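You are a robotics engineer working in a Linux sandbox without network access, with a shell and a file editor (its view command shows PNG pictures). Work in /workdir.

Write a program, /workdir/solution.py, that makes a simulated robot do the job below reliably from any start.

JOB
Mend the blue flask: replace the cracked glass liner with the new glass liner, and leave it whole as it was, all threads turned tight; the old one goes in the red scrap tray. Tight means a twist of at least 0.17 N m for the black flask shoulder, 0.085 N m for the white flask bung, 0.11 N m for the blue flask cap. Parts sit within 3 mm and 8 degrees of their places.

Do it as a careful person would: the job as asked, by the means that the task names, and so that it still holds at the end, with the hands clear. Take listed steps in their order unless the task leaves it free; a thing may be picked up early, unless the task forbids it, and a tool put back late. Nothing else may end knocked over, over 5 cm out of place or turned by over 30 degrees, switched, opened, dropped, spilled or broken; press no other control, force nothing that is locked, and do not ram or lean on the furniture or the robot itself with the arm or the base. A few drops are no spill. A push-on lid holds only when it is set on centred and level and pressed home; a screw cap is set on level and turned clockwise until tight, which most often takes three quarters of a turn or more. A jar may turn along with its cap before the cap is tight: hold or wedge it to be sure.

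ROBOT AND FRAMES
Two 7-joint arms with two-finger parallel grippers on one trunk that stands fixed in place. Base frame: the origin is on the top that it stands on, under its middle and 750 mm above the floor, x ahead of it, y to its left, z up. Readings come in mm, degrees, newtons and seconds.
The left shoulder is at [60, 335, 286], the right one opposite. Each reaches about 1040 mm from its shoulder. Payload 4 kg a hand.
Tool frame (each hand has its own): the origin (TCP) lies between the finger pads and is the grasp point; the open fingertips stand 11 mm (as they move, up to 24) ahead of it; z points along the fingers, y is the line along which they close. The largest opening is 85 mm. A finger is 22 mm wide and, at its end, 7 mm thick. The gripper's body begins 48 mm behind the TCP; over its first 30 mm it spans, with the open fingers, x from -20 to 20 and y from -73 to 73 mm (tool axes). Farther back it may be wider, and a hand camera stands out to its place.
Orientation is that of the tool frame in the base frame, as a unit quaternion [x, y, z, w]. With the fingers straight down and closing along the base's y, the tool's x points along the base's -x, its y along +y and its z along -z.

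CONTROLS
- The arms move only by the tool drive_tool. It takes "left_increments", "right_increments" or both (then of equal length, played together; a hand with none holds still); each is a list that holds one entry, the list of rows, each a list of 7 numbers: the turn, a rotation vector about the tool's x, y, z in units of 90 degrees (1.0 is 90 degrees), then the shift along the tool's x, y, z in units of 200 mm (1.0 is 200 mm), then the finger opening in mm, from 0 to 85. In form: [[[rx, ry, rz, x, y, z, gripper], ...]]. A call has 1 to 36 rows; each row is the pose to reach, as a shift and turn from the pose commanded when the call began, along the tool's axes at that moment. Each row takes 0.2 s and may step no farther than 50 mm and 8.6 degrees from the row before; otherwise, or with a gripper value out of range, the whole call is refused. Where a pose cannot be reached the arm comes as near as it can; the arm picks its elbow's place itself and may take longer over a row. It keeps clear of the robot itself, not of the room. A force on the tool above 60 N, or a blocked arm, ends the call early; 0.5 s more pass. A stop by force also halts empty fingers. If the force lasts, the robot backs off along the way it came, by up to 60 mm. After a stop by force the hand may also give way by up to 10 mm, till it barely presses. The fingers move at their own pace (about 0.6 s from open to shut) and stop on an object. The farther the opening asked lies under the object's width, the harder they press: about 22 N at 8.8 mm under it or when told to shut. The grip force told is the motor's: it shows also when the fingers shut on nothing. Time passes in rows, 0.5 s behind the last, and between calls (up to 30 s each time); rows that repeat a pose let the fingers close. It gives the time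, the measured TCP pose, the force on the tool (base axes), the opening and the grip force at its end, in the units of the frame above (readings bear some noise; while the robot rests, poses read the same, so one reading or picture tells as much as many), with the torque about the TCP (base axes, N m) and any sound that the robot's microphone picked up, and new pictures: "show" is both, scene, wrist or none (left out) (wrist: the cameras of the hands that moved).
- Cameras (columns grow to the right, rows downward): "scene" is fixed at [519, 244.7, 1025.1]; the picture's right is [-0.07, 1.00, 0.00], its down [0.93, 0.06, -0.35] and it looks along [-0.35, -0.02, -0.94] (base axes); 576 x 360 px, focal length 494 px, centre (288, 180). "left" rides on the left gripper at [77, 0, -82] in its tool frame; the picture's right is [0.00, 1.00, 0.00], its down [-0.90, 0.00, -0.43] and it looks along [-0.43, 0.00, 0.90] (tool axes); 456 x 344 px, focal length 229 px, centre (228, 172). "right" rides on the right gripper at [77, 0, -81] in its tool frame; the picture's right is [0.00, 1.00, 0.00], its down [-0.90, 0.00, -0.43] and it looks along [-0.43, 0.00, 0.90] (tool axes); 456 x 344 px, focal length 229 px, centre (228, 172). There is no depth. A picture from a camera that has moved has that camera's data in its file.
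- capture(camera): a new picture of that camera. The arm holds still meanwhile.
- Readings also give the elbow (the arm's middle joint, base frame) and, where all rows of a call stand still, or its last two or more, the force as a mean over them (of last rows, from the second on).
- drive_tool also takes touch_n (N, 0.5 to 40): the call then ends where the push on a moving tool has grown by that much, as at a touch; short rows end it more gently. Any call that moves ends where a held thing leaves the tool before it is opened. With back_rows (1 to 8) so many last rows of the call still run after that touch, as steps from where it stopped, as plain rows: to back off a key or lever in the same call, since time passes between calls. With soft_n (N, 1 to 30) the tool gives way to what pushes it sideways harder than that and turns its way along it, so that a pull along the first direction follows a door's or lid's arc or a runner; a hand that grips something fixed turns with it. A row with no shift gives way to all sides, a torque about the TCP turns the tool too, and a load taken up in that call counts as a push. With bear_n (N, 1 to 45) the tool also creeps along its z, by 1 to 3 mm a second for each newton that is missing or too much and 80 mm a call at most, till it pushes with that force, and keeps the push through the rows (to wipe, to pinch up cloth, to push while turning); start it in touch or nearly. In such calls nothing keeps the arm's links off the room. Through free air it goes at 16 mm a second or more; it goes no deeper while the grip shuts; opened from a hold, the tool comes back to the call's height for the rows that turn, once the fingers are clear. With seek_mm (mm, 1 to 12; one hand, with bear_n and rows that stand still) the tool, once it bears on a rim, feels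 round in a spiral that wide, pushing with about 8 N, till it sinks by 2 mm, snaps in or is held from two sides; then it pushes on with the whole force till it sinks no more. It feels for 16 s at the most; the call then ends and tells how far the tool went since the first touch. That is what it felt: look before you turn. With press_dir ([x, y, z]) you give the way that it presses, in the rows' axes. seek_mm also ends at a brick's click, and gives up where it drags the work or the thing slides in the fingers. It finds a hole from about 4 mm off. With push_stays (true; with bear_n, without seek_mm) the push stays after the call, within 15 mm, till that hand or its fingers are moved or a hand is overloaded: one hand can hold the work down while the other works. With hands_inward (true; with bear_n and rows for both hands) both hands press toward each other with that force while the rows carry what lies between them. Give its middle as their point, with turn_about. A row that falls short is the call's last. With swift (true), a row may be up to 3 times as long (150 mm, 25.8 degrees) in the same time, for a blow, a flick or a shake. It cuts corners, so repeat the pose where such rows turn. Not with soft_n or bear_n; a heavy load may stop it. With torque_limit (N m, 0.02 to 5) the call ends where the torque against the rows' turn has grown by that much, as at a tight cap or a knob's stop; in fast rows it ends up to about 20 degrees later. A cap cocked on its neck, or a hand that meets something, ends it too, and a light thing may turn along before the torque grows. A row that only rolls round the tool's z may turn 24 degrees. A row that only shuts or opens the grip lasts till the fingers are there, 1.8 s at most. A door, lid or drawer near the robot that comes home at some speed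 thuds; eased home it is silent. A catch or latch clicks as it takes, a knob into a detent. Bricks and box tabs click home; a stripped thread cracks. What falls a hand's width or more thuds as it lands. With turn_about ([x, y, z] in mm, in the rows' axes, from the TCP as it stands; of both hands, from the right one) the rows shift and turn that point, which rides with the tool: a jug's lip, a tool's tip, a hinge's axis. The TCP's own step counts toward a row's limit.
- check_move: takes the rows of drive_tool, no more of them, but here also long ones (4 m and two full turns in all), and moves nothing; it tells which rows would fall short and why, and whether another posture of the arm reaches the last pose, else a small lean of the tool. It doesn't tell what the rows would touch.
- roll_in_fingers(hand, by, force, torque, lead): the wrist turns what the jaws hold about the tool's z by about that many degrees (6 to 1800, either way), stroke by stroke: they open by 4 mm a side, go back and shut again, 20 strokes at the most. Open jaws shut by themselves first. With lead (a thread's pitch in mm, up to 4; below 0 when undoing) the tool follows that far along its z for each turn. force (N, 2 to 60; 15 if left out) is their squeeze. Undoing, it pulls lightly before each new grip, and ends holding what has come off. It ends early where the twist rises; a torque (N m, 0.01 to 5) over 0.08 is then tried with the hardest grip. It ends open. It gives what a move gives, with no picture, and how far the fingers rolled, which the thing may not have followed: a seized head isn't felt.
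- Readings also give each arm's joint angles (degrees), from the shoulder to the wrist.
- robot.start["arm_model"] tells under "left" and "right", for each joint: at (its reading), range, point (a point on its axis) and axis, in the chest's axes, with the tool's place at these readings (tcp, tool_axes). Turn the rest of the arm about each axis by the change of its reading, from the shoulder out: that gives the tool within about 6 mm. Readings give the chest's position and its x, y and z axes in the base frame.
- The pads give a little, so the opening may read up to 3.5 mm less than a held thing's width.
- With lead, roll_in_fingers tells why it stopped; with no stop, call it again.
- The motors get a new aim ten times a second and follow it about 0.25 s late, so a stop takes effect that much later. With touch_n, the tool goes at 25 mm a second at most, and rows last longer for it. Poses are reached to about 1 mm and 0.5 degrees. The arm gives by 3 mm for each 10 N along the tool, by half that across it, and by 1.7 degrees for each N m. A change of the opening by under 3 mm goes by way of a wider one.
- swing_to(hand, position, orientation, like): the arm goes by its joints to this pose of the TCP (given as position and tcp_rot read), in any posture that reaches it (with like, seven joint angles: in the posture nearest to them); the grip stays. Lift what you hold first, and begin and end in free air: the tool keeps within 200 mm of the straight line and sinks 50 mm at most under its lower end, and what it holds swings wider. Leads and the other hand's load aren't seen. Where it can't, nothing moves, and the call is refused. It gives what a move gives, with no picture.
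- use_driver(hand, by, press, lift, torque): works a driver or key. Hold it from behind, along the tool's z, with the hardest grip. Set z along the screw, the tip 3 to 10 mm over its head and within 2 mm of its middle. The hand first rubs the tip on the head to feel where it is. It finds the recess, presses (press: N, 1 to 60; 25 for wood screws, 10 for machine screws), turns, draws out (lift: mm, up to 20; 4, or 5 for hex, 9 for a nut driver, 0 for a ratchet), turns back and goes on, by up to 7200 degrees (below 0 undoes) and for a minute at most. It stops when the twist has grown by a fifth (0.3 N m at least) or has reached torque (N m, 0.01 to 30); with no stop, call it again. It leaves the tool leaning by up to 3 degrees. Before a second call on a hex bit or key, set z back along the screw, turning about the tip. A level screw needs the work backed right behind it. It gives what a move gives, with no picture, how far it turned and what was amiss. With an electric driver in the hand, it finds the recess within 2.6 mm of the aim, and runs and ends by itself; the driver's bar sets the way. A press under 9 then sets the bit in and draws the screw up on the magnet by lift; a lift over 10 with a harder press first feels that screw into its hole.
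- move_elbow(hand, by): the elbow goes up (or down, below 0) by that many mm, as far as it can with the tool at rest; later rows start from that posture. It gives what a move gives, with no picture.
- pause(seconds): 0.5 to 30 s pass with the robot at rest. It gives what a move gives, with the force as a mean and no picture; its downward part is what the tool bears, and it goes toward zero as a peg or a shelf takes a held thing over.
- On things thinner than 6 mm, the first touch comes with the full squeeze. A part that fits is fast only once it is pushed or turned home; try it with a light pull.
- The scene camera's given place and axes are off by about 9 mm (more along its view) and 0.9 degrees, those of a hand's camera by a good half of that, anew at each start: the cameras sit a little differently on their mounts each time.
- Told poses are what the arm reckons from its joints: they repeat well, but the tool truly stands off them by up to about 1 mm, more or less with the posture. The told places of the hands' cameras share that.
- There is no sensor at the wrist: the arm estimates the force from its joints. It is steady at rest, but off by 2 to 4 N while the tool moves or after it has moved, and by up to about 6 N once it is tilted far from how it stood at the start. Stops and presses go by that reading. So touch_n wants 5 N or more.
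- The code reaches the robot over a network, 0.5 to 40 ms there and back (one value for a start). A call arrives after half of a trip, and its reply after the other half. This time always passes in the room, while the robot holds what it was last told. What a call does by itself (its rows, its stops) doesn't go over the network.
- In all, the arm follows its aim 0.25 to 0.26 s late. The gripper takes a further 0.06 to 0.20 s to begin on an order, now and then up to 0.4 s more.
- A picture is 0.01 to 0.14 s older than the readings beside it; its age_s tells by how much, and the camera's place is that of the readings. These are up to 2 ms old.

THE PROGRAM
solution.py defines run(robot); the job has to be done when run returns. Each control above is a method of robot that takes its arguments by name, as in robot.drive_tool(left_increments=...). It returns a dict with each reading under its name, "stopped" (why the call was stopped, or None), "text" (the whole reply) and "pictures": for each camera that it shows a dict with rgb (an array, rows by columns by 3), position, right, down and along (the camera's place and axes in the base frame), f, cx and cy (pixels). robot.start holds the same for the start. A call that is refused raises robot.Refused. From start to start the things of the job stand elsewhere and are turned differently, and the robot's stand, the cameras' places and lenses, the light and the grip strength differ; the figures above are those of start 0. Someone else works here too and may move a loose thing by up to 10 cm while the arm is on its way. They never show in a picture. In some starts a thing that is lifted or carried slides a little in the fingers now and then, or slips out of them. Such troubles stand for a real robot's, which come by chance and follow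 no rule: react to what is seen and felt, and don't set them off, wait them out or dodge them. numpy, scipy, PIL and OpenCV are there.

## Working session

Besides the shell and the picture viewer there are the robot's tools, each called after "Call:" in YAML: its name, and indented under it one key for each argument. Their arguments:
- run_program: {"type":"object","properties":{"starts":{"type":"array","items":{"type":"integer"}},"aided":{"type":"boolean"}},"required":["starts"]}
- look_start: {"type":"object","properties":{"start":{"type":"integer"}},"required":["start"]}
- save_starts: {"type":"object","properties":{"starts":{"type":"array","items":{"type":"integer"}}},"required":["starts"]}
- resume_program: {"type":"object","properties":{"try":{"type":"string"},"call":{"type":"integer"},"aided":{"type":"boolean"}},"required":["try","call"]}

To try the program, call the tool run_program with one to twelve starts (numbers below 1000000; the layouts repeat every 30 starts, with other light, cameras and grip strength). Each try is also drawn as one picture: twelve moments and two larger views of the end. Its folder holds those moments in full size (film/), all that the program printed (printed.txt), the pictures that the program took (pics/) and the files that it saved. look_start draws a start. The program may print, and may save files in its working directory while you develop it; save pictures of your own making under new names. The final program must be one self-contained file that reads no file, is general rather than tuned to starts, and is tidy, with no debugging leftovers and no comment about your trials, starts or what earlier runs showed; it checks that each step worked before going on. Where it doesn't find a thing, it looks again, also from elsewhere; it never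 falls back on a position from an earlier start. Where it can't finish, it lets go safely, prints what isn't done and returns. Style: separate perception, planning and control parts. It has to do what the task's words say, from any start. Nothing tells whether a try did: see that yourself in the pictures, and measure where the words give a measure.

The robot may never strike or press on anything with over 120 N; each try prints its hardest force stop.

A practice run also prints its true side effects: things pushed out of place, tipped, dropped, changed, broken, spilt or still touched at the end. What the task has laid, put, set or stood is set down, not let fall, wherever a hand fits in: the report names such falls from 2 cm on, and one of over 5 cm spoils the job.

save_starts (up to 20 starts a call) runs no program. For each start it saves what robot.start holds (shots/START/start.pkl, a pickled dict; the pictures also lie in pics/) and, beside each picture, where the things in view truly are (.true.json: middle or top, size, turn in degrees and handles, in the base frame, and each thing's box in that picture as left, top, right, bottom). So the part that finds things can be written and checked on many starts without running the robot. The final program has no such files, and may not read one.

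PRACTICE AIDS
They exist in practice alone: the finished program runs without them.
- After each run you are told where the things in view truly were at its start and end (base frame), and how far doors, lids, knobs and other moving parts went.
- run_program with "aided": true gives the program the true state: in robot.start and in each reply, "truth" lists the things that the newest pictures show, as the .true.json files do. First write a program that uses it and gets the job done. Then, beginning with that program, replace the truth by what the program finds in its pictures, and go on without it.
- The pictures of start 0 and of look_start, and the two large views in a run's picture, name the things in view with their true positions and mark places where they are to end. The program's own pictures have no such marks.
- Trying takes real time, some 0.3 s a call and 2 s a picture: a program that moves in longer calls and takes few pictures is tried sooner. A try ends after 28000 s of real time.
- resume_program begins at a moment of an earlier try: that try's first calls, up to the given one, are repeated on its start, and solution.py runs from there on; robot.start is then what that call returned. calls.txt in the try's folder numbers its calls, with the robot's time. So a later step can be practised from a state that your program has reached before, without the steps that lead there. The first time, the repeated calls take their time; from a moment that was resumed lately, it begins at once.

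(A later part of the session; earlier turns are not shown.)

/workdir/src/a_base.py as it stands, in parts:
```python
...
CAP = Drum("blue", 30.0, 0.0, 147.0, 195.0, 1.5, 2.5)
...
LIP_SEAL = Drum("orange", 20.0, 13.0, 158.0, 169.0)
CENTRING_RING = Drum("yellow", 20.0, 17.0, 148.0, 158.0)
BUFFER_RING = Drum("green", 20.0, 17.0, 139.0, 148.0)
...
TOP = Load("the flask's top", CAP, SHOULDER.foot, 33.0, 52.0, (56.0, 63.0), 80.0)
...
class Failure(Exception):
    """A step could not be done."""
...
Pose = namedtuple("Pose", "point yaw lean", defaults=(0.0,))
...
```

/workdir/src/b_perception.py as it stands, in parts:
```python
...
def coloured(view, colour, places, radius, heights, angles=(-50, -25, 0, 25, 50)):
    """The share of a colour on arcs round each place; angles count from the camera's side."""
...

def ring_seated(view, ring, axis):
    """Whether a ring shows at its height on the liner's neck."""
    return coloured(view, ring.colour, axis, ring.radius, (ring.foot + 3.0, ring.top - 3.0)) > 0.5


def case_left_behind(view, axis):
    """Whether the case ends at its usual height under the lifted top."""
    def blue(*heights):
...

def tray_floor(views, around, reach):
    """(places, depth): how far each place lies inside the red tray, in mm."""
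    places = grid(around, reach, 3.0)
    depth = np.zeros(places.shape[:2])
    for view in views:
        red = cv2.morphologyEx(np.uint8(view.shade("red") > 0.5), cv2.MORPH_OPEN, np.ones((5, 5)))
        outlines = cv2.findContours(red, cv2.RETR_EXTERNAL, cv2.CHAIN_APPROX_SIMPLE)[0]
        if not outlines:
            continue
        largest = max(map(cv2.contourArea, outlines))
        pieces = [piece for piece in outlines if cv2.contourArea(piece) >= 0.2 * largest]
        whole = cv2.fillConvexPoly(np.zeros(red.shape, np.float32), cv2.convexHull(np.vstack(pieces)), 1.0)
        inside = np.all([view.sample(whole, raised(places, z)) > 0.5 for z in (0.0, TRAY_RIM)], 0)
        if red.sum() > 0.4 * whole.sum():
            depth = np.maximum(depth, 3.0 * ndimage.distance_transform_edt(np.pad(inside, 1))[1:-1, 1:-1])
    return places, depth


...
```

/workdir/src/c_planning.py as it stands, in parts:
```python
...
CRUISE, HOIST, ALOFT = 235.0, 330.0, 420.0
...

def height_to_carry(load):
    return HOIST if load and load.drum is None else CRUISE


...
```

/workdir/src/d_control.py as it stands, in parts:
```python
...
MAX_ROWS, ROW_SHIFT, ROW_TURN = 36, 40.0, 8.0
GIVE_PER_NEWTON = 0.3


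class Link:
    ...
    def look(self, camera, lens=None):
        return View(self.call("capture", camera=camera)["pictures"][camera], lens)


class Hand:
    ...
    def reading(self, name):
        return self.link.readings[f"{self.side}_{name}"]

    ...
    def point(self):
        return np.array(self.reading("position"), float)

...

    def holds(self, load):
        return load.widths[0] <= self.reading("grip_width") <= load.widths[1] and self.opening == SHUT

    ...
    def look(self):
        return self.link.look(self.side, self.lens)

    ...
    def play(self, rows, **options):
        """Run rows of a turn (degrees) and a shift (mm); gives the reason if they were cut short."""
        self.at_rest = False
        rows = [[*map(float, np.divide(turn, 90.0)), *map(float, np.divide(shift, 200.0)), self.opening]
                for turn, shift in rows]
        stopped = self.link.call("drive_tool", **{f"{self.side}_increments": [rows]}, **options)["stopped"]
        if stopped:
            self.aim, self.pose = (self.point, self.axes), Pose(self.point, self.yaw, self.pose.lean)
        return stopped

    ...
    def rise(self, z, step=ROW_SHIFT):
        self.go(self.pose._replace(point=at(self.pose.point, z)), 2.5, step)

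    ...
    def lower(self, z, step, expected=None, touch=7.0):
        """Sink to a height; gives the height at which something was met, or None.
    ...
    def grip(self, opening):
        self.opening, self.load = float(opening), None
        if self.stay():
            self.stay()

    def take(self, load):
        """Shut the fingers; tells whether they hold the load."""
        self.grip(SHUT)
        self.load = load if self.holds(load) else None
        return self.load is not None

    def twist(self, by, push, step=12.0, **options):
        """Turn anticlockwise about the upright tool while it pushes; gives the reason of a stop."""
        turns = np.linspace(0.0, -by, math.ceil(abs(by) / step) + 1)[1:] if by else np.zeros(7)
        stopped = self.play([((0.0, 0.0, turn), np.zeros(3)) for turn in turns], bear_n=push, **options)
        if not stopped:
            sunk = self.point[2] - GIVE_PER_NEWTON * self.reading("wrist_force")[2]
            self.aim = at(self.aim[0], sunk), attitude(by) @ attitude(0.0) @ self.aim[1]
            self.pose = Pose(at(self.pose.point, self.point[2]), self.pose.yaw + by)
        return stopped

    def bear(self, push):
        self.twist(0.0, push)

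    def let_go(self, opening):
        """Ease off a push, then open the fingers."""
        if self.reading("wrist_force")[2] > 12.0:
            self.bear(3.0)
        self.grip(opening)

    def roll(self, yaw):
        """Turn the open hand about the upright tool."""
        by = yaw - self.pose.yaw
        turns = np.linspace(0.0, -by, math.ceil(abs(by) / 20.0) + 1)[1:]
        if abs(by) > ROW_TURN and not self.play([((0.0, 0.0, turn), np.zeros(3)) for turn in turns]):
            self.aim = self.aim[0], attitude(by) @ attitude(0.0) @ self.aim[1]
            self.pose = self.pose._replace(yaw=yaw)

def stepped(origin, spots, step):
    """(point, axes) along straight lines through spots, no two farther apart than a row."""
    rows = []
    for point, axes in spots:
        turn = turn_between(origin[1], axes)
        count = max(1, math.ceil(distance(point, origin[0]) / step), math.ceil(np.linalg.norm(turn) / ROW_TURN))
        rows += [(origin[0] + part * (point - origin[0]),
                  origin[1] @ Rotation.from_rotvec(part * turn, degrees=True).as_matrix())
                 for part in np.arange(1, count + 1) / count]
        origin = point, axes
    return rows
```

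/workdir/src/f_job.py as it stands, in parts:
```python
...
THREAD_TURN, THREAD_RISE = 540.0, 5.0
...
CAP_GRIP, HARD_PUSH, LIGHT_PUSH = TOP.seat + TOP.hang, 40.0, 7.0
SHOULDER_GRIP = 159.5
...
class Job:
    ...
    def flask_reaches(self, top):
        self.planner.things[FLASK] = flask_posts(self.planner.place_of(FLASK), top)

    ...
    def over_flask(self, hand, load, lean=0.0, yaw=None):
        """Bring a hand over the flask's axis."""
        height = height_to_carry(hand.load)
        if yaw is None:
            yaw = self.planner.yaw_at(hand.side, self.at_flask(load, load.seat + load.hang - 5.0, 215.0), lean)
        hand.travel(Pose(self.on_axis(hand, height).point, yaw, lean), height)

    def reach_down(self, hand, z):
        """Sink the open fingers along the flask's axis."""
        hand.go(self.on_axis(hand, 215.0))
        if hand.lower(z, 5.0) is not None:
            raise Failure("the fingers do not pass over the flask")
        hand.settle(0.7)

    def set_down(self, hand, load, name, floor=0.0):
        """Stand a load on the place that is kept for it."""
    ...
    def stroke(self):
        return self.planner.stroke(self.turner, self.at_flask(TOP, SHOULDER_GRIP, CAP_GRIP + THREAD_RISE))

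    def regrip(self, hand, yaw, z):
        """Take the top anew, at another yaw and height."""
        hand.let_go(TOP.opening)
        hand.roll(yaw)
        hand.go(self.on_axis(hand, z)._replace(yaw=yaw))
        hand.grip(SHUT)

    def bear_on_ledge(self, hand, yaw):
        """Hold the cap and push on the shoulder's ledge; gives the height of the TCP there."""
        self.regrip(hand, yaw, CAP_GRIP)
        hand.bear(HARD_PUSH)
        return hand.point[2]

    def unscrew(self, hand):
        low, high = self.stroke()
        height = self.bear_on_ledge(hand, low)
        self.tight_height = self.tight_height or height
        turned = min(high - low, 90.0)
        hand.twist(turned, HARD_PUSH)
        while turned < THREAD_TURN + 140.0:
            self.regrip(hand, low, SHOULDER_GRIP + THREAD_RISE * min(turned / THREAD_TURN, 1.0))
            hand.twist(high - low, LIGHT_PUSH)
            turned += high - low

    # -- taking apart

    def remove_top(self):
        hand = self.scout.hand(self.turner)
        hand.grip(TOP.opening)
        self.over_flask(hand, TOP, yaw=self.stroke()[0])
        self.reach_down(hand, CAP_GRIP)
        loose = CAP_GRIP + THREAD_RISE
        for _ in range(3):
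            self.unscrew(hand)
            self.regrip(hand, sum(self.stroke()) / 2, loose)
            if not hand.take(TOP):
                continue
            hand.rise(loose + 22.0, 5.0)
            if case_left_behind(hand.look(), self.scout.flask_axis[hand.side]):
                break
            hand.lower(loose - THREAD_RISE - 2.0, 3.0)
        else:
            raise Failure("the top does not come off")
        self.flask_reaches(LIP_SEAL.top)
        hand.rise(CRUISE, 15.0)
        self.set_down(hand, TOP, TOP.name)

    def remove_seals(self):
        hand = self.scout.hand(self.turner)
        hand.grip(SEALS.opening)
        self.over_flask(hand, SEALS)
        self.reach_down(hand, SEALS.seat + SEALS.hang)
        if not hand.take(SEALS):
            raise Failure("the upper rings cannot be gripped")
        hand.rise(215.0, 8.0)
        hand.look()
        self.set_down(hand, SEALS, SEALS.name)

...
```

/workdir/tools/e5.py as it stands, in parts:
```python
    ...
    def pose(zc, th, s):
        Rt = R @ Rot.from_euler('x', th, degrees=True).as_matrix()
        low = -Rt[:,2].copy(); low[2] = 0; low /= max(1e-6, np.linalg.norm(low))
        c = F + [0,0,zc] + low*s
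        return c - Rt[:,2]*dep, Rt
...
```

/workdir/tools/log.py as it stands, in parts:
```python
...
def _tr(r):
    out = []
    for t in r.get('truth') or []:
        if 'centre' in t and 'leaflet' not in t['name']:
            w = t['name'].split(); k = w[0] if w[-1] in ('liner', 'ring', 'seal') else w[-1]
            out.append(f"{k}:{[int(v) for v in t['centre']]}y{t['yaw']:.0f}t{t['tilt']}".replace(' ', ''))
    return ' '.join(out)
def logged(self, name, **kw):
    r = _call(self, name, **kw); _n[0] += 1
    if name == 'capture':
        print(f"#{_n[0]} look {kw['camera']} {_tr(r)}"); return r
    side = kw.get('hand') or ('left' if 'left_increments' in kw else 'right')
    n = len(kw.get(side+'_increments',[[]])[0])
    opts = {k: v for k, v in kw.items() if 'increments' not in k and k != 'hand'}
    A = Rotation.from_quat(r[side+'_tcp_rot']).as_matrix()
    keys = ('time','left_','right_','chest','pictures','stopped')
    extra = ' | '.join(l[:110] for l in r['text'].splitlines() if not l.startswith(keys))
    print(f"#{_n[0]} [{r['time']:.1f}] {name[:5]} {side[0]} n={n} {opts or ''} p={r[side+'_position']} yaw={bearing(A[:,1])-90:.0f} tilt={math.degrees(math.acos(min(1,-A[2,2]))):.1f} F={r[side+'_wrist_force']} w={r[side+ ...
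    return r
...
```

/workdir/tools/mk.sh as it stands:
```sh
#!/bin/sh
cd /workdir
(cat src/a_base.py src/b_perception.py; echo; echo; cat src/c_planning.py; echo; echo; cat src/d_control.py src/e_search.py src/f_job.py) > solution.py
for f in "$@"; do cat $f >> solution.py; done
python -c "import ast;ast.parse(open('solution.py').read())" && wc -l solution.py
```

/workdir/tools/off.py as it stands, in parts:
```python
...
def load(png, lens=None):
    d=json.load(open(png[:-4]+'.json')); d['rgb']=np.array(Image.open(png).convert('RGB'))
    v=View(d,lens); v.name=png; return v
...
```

View /workdir/view/a.png

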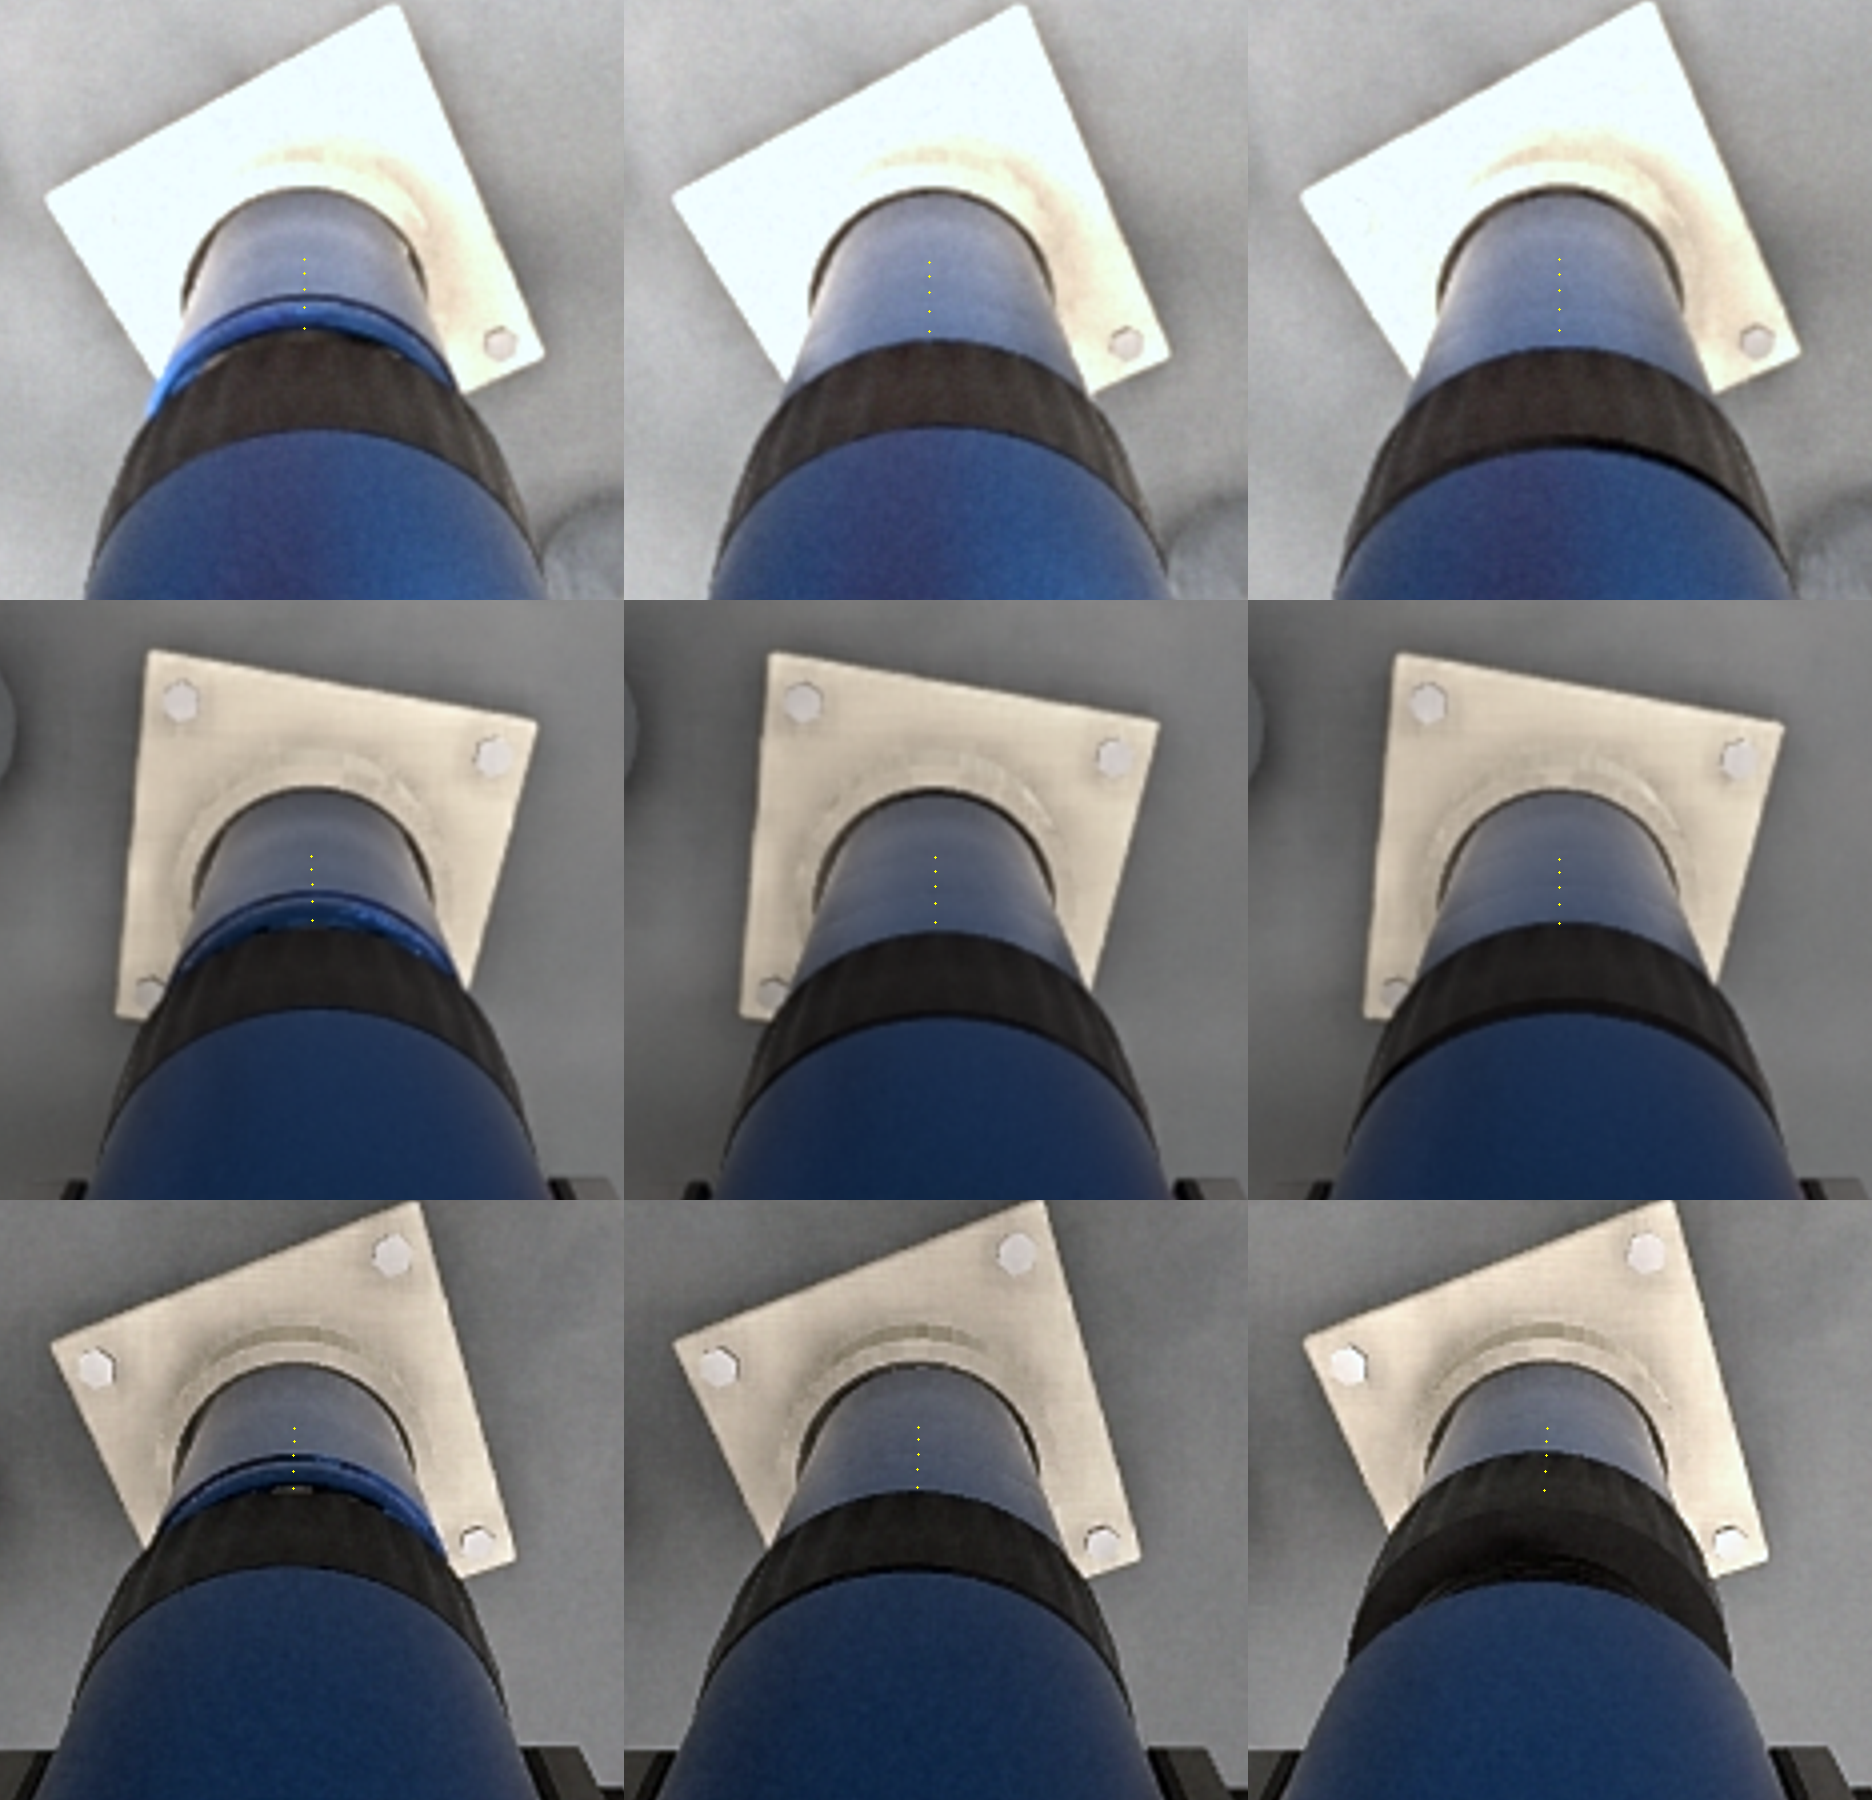

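```bash
cd /workdir && cat > tools/ed.py <<'E'
def sub(p, a, b):
    p='/workdir/src/'+p
    s=open(p).read(); assert s.count(a)==1, (p, a[:60], s.count(a)); open(p,'w').write(s.replace(a,b))
def between(p, a, b, new):
    """replace from the start of a up to (not including) b"""
    p='/workdir/src/'+p
    s=open(p).read(); assert s.count(a)==1, (p, a, s.count(a)); i=s.index(a); j=s.index(b,i+1) if b else len(s)
    open(p,'w').write(s[:i]+new+s[j:])
E
PYTHONPATH=tools python - <<'E'
from ed import *
between('b_perception.py','def ring_seated(','def tray_floor(','''def ring_seated(view, ring, axis):
    """Whether a ring shows at its height on the liner's neck."""
    heights = ring.foot + 3.0, ring.top - 3.0
    return coloured(view, ring.colour, axis, ring.radius, heights, (-30, -15, 0, 15, 30)) > 0.4


''')
between('d_control.py','    def twist(self','def stepped(','''    def twist(self, by, push, step=12.0, **options):
        """Turn anticlockwise about the upright tool while it pushes; gives the reason of a stop."""
        turns = np.linspace(0.0, -by, math.ceil(abs(by) / step) + 1)[1:] if by else np.zeros(7)
        stopped = self.play([((0.0, 0.0, turn), np.zeros(3)) for turn in turns], bear_n=push, **options)
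        self.take_reading()
        return stopped

    def bear(self, push):
        self.twist(0.0, push)

    def let_go(self, opening):
        """Ease off a push, then open the fingers."""
        if self.reading("wrist_force")[2] > 12.0:
            self.bear(3.0)
        self.grip(opening)

    def roll(self, yaw):
        """Raise the open hand a little and turn it about the upright tool."""
        by = yaw - self.pose.yaw
        turns = np.linspace(0.0, -by, math.ceil(abs(by) / 20.0) + 1)
        self.play([((0.0, 0.0, turn), (0.0, 0.0, -8.0)) for turn in turns])
        self.take_reading()


''')
s=open('src/d_control.py').read()
s=s.replace('self.aim, self.pose = (self.point, self.axes), Pose(self.point, self.yaw, self.pose.lean)','self.take_reading()')
s=s.replace('GIVE_PER_NEWTON = 0.3\n','')
s=s.replace('''    def holds(self''','''    def take_reading(self):
        """Go on from where the hand is measured to be."""
        self.aim, self.pose = (self.point, self.axes), Pose(self.point, self.yaw, self.pose.lean)

    def holds(self''')
open('src/d_control.py','w').write(s)
between('f_job.py','    def bear_on_ledge(','    def remove_seals(','''    def bear_on_ledge(self, hand, yaw):
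        """Hold the cap and push on the shoulder's ledge; gives the height of the TCP there."""
        for _ in range(3):
            self.regrip(hand, yaw, CAP_GRIP + 2.0)
            hand.bear(HARD_PUSH)
            if hand.reading("grip_width") < 2.0 * CAP.radius + 2.0 and hand.point[2] > SHOULDER_GRIP + 2.0:
                return hand.point[2]
        raise Failure("the fingertips find no hold on the shoulder")

    def unscrew(self, hand):
        """Break the shoulder's thread loose and run it out."""
        low, high = self.stroke()
        height = self.bear_on_ledge(hand, low)
        self.tight_height = self.tight_height or height
        turned = (height - self.tight_height) / THREAD_RISE * THREAD_TURN + min(high - low, 90.0)
        hand.twist(min(high - low, 90.0), HARD_PUSH)
        while turned < THREAD_TURN + 140.0:
            self.regrip(hand, low, SHOULDER_GRIP + THREAD_RISE * min(turned / THREAD_TURN, 1.0))
            hand.twist(high - low, LIGHT_PUSH)
            turned += high - low

    # -- taking apart

    def remove_top(self):
        hand = self.scout.hand(self.turner)
        hand.grip(TOP.opening)
        self.over_flask(hand, TOP, yaw=self.stroke()[0])
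        self.reach_down(hand, CAP_GRIP + 2.0)
        loose = CAP_GRIP + THREAD_RISE
        for _ in range(3):
            self.unscrew(hand)
            self.regrip(hand, sum(self.stroke()) / 2, loose)
            if not hand.take(TOP):
                raise Failure("the top cannot be gripped")
            hand.rise(loose + 50.0, 6.0)
            hand.rise(loose + 90.0)
            view = hand.look()
            if any(ring_seated(view, ring, self.scout.flask_axis[hand.side]) for ring in (CENTRING_RING, BUFFER_RING)):
                break
            hand.lower(loose - THREAD_RISE - 2.0, 4.0)
        else:
            raise Failure("the top does not come off")
        self.flask_reaches(LIP_SEAL.top)
        self.set_down(hand, TOP, TOP.name)

''')
sub('f_job.py','''def height_to''' if 0 else '''        height = height_to_carry(hand.load)''','''        height = height_to_carry(hand.load)''')
sub('c_planning.py','''    return HOIST if load and load.drum is None else CRUISE
''','''    """The height of the TCP at which a load passes over the open flask."""
    return min(HOIST, max(CRUISE, 200.0 + load.hang)) if load else CRUISE
''')
E
sed -i 's/ *| \?.*joints allow[^|]*//' /dev/null
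python - <<'E'
p='/workdir/tools/log.py'; s=open(p).read()
s=s.replace("if not l.startswith(keys))","if not l.startswith(keys) and 'joints allow' not in l)").replace("r['stopped'][:90]","r['stopped'].split('): ')[-1][:40]").replace("{name[:5]} ","{name[:5] if name!='drive_tool' else ''}")
s=s.replace("and 'leaflet' not in t['name']","and any(k in t['name'] for k in ('liner','ring','seal','flask cap','shoulder','case','bung','scrap'))")
open(p,'w').write(s)
E
tools/mk.sh tools/log.py
```

```text
1402 solution.pysed: couldn't edit /dev/null: not a regular file
```

Call:
run_program:
  starts: [22,0,8]
  aided: true

```text
start 22: the program ran to its end; ended at 476 s after 255 calls; force stops 0; side effects: fl liner is still touched; picture: runs/035_start22/film.png
truly, at the start (base frame, mm): new glass liner middle [223.0, -239.0, 75.0], turned -40.0 degrees; black flask shoulder middle [175.0, -100.0, 146.0], turned -90.0 degrees; blue flask cap middle [175.0, -100.0, 171.0], turned -90.0 degrees; scrap tray top [215.0, 142.0, 4.0], turned -63.0 degrees; flask leaflet middle [481.0, -115.0, 133.0], turned -81.0 degrees; blue flask case middle [175.0, -100.0, 69.0], turned -90.0 degrees
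truly, at the end (base frame, mm): new glass liner middle [175.0, -100.0, 91.0], turned 78.0 degrees; yellow centring ring middle [353.0, -196.0, 5.0], turned 127.0 degrees; orange lip seal middle [207.0, -248.0, 30.0], turned -140.0 degrees; black flask shoulder middle [217.0, -262.0, 31.0], turned -128.0 degrees; blue flask cap middle [202.0, -242.0, 30.0], turned -133.0 degrees; cracked glass liner middle [215.0, 141.0, 79.0], turned 164.0 degrees; blue flask case middle [175.0, -100.0, 69.0], turned -95.0 degrees; red scrap tray middle [215.0, 142.0, 18.0], turned -63.0 degrees; flask leaflet middle [483.0, -115.0, 133.0], turned -81.0 degrees; address label middle [205.0, 430.0, 75.0], turned -90.0 degrees; label feeder middle [246.0, 430.0, 38.0], turned -90.0 degrees
99.2, 179.2] yaw=-57 tilt=0.4 F=[3.7, 0.8, 49.7] w=75.7  
#231 [440.8] r n=10 {'bear_n': 7.0} p=[174.9, -106.1, 183.4] yaw=-177 tilt=0.3 F=[0.0, 2.9, 8.5] w=73.6  
#232 [443.0] r n=1  p=[174.7, -105.8, 183.9] yaw=-177 tilt=0.3 F=[0.7, 0.5, 1.5] w=80.0  
#233 [445.3] r n=7  p=[174.6, -107.6, 189.2] yaw=-57 tilt=0.4 F=[1.3, 0.0, 1.1] w=80.0  
#234 [446.0] r n=1  p=[175.7, -100.9, 175.5] yaw=-57 tilt=0.1 F=[1.9, 0.2, 3.4] w=80.7  
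#235 [446.7] r n=1  p=[175.6, -101.0, 175.4] yaw=-57 tilt=0.1 F=[1.7, 0.3, 3.5] w=80.7  
#236 [447.6] r n=2  p=[174.7, -101.6, 175.4] yaw=-57 tilt=0.3 F=[1.9, 0.0, 5.5] w=80.7  
#237 [449.0] r n=1  p=[174.7, -101.0, 180.9] yaw=-57 tilt=0.6 F=[1.9, -1.1, 22.7] w=70.4  
#238 [452.6] r n=10 {'bear_n': 7.0} p=[174.6, -100.6, 182.3] yaw=-177 tilt=0.3 F=[1.7, 3.1, 4.6] w=61.2  
#239 [454.1] r n=1  p=[174.7, -100.5, 182.7] yaw=-177 tilt=0.3 F=[1.0, 0.0, -1.1] w=80.5  heard: thud
#240 [456.2] r n=7  p=[174.2, -102.4, 189.2] yaw=-56 tilt=0.1 F=[1.7, 0.4, -0.9] w=80.5  
#241 [457.0] r n=1  p=[174.7, -101.0, 173.3] yaw=-57 tilt=0.6 F=[0.4, -0.7, 0.5] w=80.5  
#242 [458.7] r n=1  p=[174.8, -101.3, 173.1] yaw=-57 tilt=0.4 F=[0.6, 0.2, 0.7] w=32.9  
#243 [460.6] r n=7 {'bear_n': 40.0} p=[175.2, -98.8, 161.3] yaw=-57 tilt=0.2 F=[1.1, -4.8, 39.9] w=32.9  
#244 [462.5] r n=7 {'bear_n': 3.0} p=[175.1, -100.0, 161.5] yaw=-57 tilt=0.2 F=[1.2, 1.3, 2.9] w=32.9  
#245 [463.6] r n=1  p=[174.4, -101.6, 160.3] yaw=-57 tilt=0.3 F=[-1.5, 0.2, 0.5] w=80.7  
#246 [464.5] r n=2  p=[174.9, -101.1, 168.5] yaw=-57 tilt=0.1 F=[-0.1, 0.0, -1.1] w=80.7  
#247 [465.2] r n=1  p=[175.0, -101.9, 174.1] yaw=-57 tilt=0.1 F=[-0.6, -0.3, -0.1] w=80.7  
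#248 [466.5] r n=1  p=[175.5, -101.9, 174.1] yaw=-56 tilt=0.5 F=[-0.5, 1.3, -1.0] w=32.9  
#249 [468.4] r n=7 {'bear_n': 40.0} p=[175.0, -99.2, 161.5] yaw=-56 tilt=0.3 F=[1.1, -3.7, 38.7] w=32.9  
#250 [470.4] r n=7 {'bear_n': 3.0} p=[174.8, -100.5, 161.7] yaw=-56 tilt=0.1 F=[0.4, 0.9, 2.7] w=32.9  
#251 [471.6] r n=1  p=[174.6, -102.0, 159.6] yaw=-56 tilt=0.3 F=[0.4, -0.7, 0.3] w=80.7  
#252 [472.6] r n=2  p=[174.7, -101.8, 167.6] yaw=-56 tilt=0.3 F=[0.4, 0.7, -0.9] w=80.7  
#253 [473.3] r n=1  p=[174.7, -101.4, 174.8] yaw=-57 tilt=0.2 F=[1.2, 0.3, -1.6] w=80.7  
#254 [474.6] r n=1  p=[174.9, -101.3, 174.8] yaw=-57 tilt=0.2 F=[1.6, 0.9, -1.4] w=32.9  
#255 [476.5] r n=7 {'bear_n': 40.0} p=[174.9, -99.6, 161.4] yaw=-57 tilt=0.0 F=[-1.2, -3.2, 39.4] w=32.9  
FAILED screw the top tight the fingertips find no hold on the shoulder

start 0: the program ran to its end; ended at 319 s after 153 calls; force stops 0; side effects: fl liner is still touched; picture: runs/035_start0/film.png
truly, at the start (base frame, mm): new glass liner middle [202.0, 464.0, 75.0], turned -29.0 degrees; black flask shoulder middle [175.0, 350.0, 146.0], turned 90.0 degrees; blue flask cap middle [175.0, 350.0, 171.0], turned 90.0 degrees; scrap tray top [153.0, 47.0, 4.0], turned 103.0 degrees
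truly, at the end (base frame, mm): new glass liner middle [176.0, 350.0, 171.0], turned -66.0 degrees; green buffer ring middle [302.0, 152.0, 5.0], turned -172.0 degrees; yellow centring ring middle [119.0, 223.0, 5.0], turned 13.0 degrees; orange lip seal middle [119.0, 223.0, 16.0], turned 12.0 degrees; black flask shoulder middle [259.0, 251.0, 26.0], turned 60.0 degrees; blue flask cap middle [259.0, 251.0, 51.0], turned 60.0 degrees; cracked glass liner middle [148.0, 48.0, 79.0], turned 118.0 degrees; scrap tray top [153.0, 47.0, 4.0], turned 103.0 degrees; blue flask case middle [175.0, 350.0, 69.0], turned 99.0 degrees; flask leaflet middle [-133.0, 287.0, 133.0], turned 79.0 degrees; red scrap tray middle [153.0, 47.0, 18.0], turned 103.0 degrees
truly, parts that move: brown mailer right outer wall turns from 90 (shut) to 0 (open) degrees: 0 at the start, 0 to 0 on the way, 0 at the end; brown mailer right inner wall turns from 90 (shut) to 0 (open) degrees: 0 at the start, 0 to 0 on the way, 0 at the end; brown mailer right wall top turns from 90 (shut) to 0 (open) degrees: 0 at the start, 0 to 0 on the way, 0 at the end
[0.4, -0.4, 0.0] w=56.4  
#135 [293.2] l n=3  p=[150.8, 46.8, 235.5] yaw=-152 tilt=23.7 F=[0.0, 2.9, 1.1] w=56.4  
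#136 look left new:[202,464,75]y-29t0 green:[302,152,5]y-172t0 yellow:[119,223,5]y13t0 orange:[119,223,16]y12t0 shoulder:[259,251,26]y60t0 cap:[259,251,51]y60t0 cracked:[148,48,79]y118t0 tray:[153,47,18]y103t0 case:[174,350,69]y99t0
STEP put the new liner in
#137 [294.3] l n=1  p=[150.4, 46.9, 235.0] yaw=-152 tilt=23.9 F=[-0.2, 3.1, 1.4] w=56.4  
#138 [300.3] l n=26  p=[201.3, 461.9, 233.6] yaw=-137 tilt=24.0 F=[0.5, 0.6, 1.0] w=56.4  
#139 look left new:[202,464,75]y-29t0 green:[302,152,5]y-172t0 yellow:[119,223,5]y13t0 orange:[119,223,16]y12t0 shoulder:[259,251,26]y60t0 cap:[259,251,51]y60t0 cracked:[148,48,79]y118t0 case:[174,350,69]y99t0
#140 [301.4] l n=2  p=[201.8, 463.6, 193.8] yaw=-137 tilt=24.0 F=[-0.6, -0.3, 0.1] w=56.4  
#141 [302.1] l n=1  p=[201.9, 463.6, 194.2] yaw=-137 tilt=23.8 F=[-0.5, -0.3, 0.2] w=56.4  
#142 [303.0] l n=2  p=[203.1, 463.5, 194.6] yaw=-137 tilt=24.2 F=[0.1, 0.1, -0.5] w=56.4  
#143 look left new:[202,464,75]y-29t0 green:[302,152,5]y-172t0 yellow:[119,223,5]y13t0 orange:[119,223,16]y12t0 shoulder:[259,251,26]y60t0 cap:[259,251,51]y60t0 cracked:[148,48,79]y118t0 case:[174,350,69]y99t0
#144 [303.9] l n=1  p=[202.7, 464.9, 194.8] yaw=-137 tilt=24.2 F=[0.5, 0.0, -0.5] w=56.4  
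#145 [306.2] l n=9 {'touch_n': 7.0} p=[203.3, 464.1, 150.5] yaw=-137 tilt=24.3 F=[0.3, 1.5, 0.0] w=56.4  
#146 [307.3] l n=1  p=[203.0, 464.2, 151.0] yaw=-137 tilt=23.9 F=[0.4, 2.3, 0.1] w=33.3  
#147 [308.4] l n=3  p=[203.2, 464.8, 180.8] yaw=-137 tilt=23.9 F=[-0.8, 0.0, -1.0] w=33.3  
#148 [313.2] l n=21  p=[175.2, 349.7, 329.9] yaw=-171 tilt=24.1 F=[-0.8, 1.9, -0.4] w=33.3  
#149 [313.9] l n=1  p=[175.5, 349.7, 293.1] yaw=-170 tilt=24.1 F=[0.5, -1.7, 1.3] w=32.7  
#150 look left new:[175,349,214]y-65t1 green:[302,152,5]y-172t0 yellow:[119,223,5]y13t0 orange:[119,223,16]y12t0 shoulder:[259,251,26]y60t0 cap:[259,251,51]y60t0 cracked:[148,48,79]y118t0 case:[174,350,69]y99t0 tray:[153,47,18]y103t0
#151 [316.6] l n=26 {'touch_n': 7.0} p=[175.4, 349.1, 250.6] yaw=-170 tilt=24.1 F=[1.1, 2.1, -0.4] w=32.7 STOP the force on the tool changed by as much 
#152 [317.5] l n=2  p=[174.8, 349.8, 254.6] yaw=-171 tilt=24.2 F=[0.8, 2.3, -0.5] w=32.7  
#153 [318.9] l n=36 {'touch_n': 7.0} p=[175.3, 350.1, 251.0] yaw=-171 tilt=24.2 F=[1.0, 1.4, 1.7] w=32.7 STOP the force on the tool changed by as much 
FAILED put the new liner in the new liner does not go in

start 8: the program ran to its end; ended at 440 s after 252 calls; force stops 0; side effects: fl shoulder is still touched; fl cup is still touched; picture: runs/035_start8/film.png
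truly, at the start (base frame, mm): new glass liner middle [58.0, 685.0, 75.0], turned 60.0 degrees; black flask shoulder middle [175.0, 650.0, 146.0], turned 90.0 degrees; blue flask cap middle [175.0, 650.0, 171.0], turned 90.0 degrees; scrap tray top [270.0, 355.0, 4.0], turned 115.0 degrees; address label middle [144.0, 120.0, 75.0], turned 90.0 degrees; brown mailer right inner wall middle [233.0, -19.0, 2.0], turned to 0.0 degrees (shut 90.0, open 0.0); brown mailer right front ear middle [329.0, -107.0, 2.0], turned to -0.0 degrees (shut 90.0, open 0.0); brown mailer right wall top middle [233.0, -57.0, 2.0], turned to 0.0 degrees (shut 90.0, open 0.0); brown mailer right outer wall middle [233.0, -96.0, 2.0], turned to 0.0 degrees (shut 90.0, open 0.0); label feeder middle [104.0, 120.0, 38.0], turned 90.0 degrees; blue flask case middle [175.0, 650.0, 69.0], turned 90.0 degrees; brown mailer front wall middle [330.0, -230.0, 2.0], turned to 0.0 degrees (shut 90.0, open 0.0); flask leaflet middle [-104.0, 533.0, 133.0], turned 89.0 degrees; brown mailer right back ear middle [137.0, -107.0, 2.0], turned to 0.0 degrees (shut 90.0, open 0.0); brown mailer middle [233.0, -230.0, 2.0], turned 90.0 degrees
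truly, at the end (base frame, mm): new glass liner middle [174.0, 649.0, 91.0], turned 175.0 degrees; orange lip seal middle [63.0, 483.0, 6.0], turned -139.0 degrees; black flask shoulder middle [175.0, 650.0, 171.0], turned 67.0 degrees; blue flask cap middle [179.0, 656.0, 195.0], turned 67.0 degrees; cracked glass liner middle [266.0, 359.0, 79.0], turned 3.0 degrees; scrap tray top [270.0, 355.0, 4.0], turned 115.0 degrees; blue flask case middle [175.0, 649.0, 69.0], turned 94.0 degrees; flask leaflet middle [-104.0, 533.0, 133.0], turned 89.0 degrees; red scrap tray middle [270.0, 355.0, 18.0], turned 115.0 degrees; red stopper box middle [215.0, -570.0, 14.0], turned 174.0 degrees
truly, parts that move: brown mailer right inner wall turns from 90 (shut) to 0 (open) degrees: 0 at the start, 0 to 0 on the way, 0 at the end; brown mailer right front ear turns from 90 (shut) to 0 (open) degrees: -0 at the start, -0 to -0 on the way, -0 at the end; brown mailer right wall top turns from 90 (shut) to 0 (open) degrees: 0 at the start, 0 to 0 on the way, 0 at the end; brown mailer right outer wall turns from 90 (shut) to 0 (open) degrees: 0 at the start, 0 to 0 on the way, 0 at the end; brown mailer front wall turns from 90 (shut) to 0 (open) degrees: 0 at the start, 0 to 0 on the way, 0 at the end; brown mailer right back ear turns from 90 (shut) to 0 (open) degrees: 0 at the start, 0 to 0 on the way, 0 at the end; brown mailer left outer wall turns from 90 (shut) to 0 (open) degrees: 0 at the start, 0 to 0 on the way, 0 at the end; brown mailer left inner wall turns from 90 (shut) to 0 (open) degrees: 0 at the start, 0 to 0 on the way, 0 at the end
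6, 14.7] w=81.3  
#227 [398.6] l n=1  p=[174.7, 650.5, 178.2] yaw=-50 tilt=0.3 F=[0.9, 1.7, 14.6] w=81.3  
#228 [399.6] l n=2  p=[175.6, 649.7, 177.3] yaw=-50 tilt=0.5 F=[-1.3, 1.0, 20.7] w=81.3  
#229 [400.5] l n=2  p=[175.0, 650.1, 176.2] yaw=-50 tilt=0.2 F=[-0.7, 0.8, 25.1] w=81.7  
#230 [401.4] l n=2  p=[175.4, 650.0, 175.5] yaw=-49 tilt=0.4 F=[-0.2, 1.3, 28.4] w=81.7  
#231 [406.9] l n=1  p=[176.2, 650.7, 175.4] yaw=-50 tilt=0.1 F=[-0.2, 3.2, 30.1] w=76.0  
#232 [408.8] l n=7 {'bear_n': 40.0} p=[176.1, 650.9, 174.6] yaw=-50 tilt=0.1 F=[0.4, 2.6, 37.4] w=76.0  
#233 [410.7] l n=7 {'bear_n': 3.0} p=[176.2, 648.9, 182.0] yaw=-50 tilt=0.4 F=[-2.1, 1.8, 9.7] w=70.8  
#234 [412.1] l n=1  p=[176.5, 648.8, 182.1] yaw=-50 tilt=0.5 F=[-1.2, 1.1, 1.5] w=79.6  
#235 [413.0] l n=2  p=[176.4, 647.3, 185.6] yaw=-50 tilt=0.5 F=[-1.2, 1.3, -1.3] w=80.0  
#236 [413.7] l n=1  p=[175.3, 650.0, 178.9] yaw=-50 tilt=0.3 F=[-1.0, 0.9, 10.1] w=80.4  
#237 [414.4] l n=1  p=[175.2, 650.0, 178.7] yaw=-50 tilt=0.3 F=[-0.8, 0.7, 9.6] w=80.4  
#238 [415.3] l n=2  p=[174.9, 650.2, 177.4] yaw=-50 tilt=0.4 F=[-0.9, 1.0, 20.4] w=80.8  
#239 [416.2] l n=2  p=[175.5, 650.3, 176.4] yaw=-50 tilt=0.1 F=[-2.5, 0.4, 25.0] w=80.8  
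#240 [417.2] l n=2  p=[175.8, 649.9, 175.8] yaw=-50 tilt=0.3 F=[-0.8, 2.4, 27.7] w=80.8  
#241 [422.7] l n=1  p=[176.4, 650.8, 175.4] yaw=-50 tilt=0.5 F=[-0.5, 3.0, 27.7] w=76.4  
#242 [424.6] l n=7 {'bear_n': 40.0} p=[175.9, 651.1, 176.2] yaw=-50 tilt=0.2 F=[-0.2, 2.0, 42.2] w=76.4  
#243 [426.5] l n=7 {'bear_n': 3.0} p=[176.3, 647.8, 179.4] yaw=-50 tilt=0.5 F=[-2.1, 2.6, 3.9] w=76.4  
#244 [427.4] l n=1  p=[177.0, 647.7, 179.6] yaw=-50 tilt=0.4 F=[-1.9, 2.7, 5.5] w=80.8  
#245 [428.3] l n=2  p=[176.9, 647.4, 186.2] yaw=-50 tilt=0.5 F=[-1.6, 1.5, -1.1] w=80.4  
#246 [429.0] l n=1  p=[174.6, 650.1, 178.7] yaw=-50 tilt=0.3 F=[0.3, -0.7, 11.6] w=80.8  
#247 [429.7] l n=1  p=[174.8, 650.5, 178.3] yaw=-50 tilt=0.3 F=[-1.2, -0.8, 12.5] w=80.8  
#248 [430.6] l n=2  p=[175.4, 649.9, 177.2] yaw=-50 tilt=0.4 F=[-1.2, 1.2, 18.7] w=80.8  
#249 [431.6] l n=2  p=[175.6, 650.2, 176.5] yaw=-50 tilt=0.2 F=[-2.5, 0.4, 25.0] w=81.3  
#250 [432.5] l n=2  p=[175.2, 649.6, 175.8] yaw=-50 tilt=0.2 F=[-1.9, 1.0, 28.0] w=81.3  
#251 [438.0] l n=1  p=[175.5, 650.6, 175.1] yaw=-50 tilt=0.1 F=[0.0, 2.8, 27.9] w=76.4  
#252 [439.9] l n=7 {'bear_n': 40.0} p=[175.8, 650.8, 176.0] yaw=-50 tilt=0.3 F=[-1.6, 1.3, 38.7] w=76.4  
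FAILED screw the top tight the fingertips find no hold on the shoulder
```

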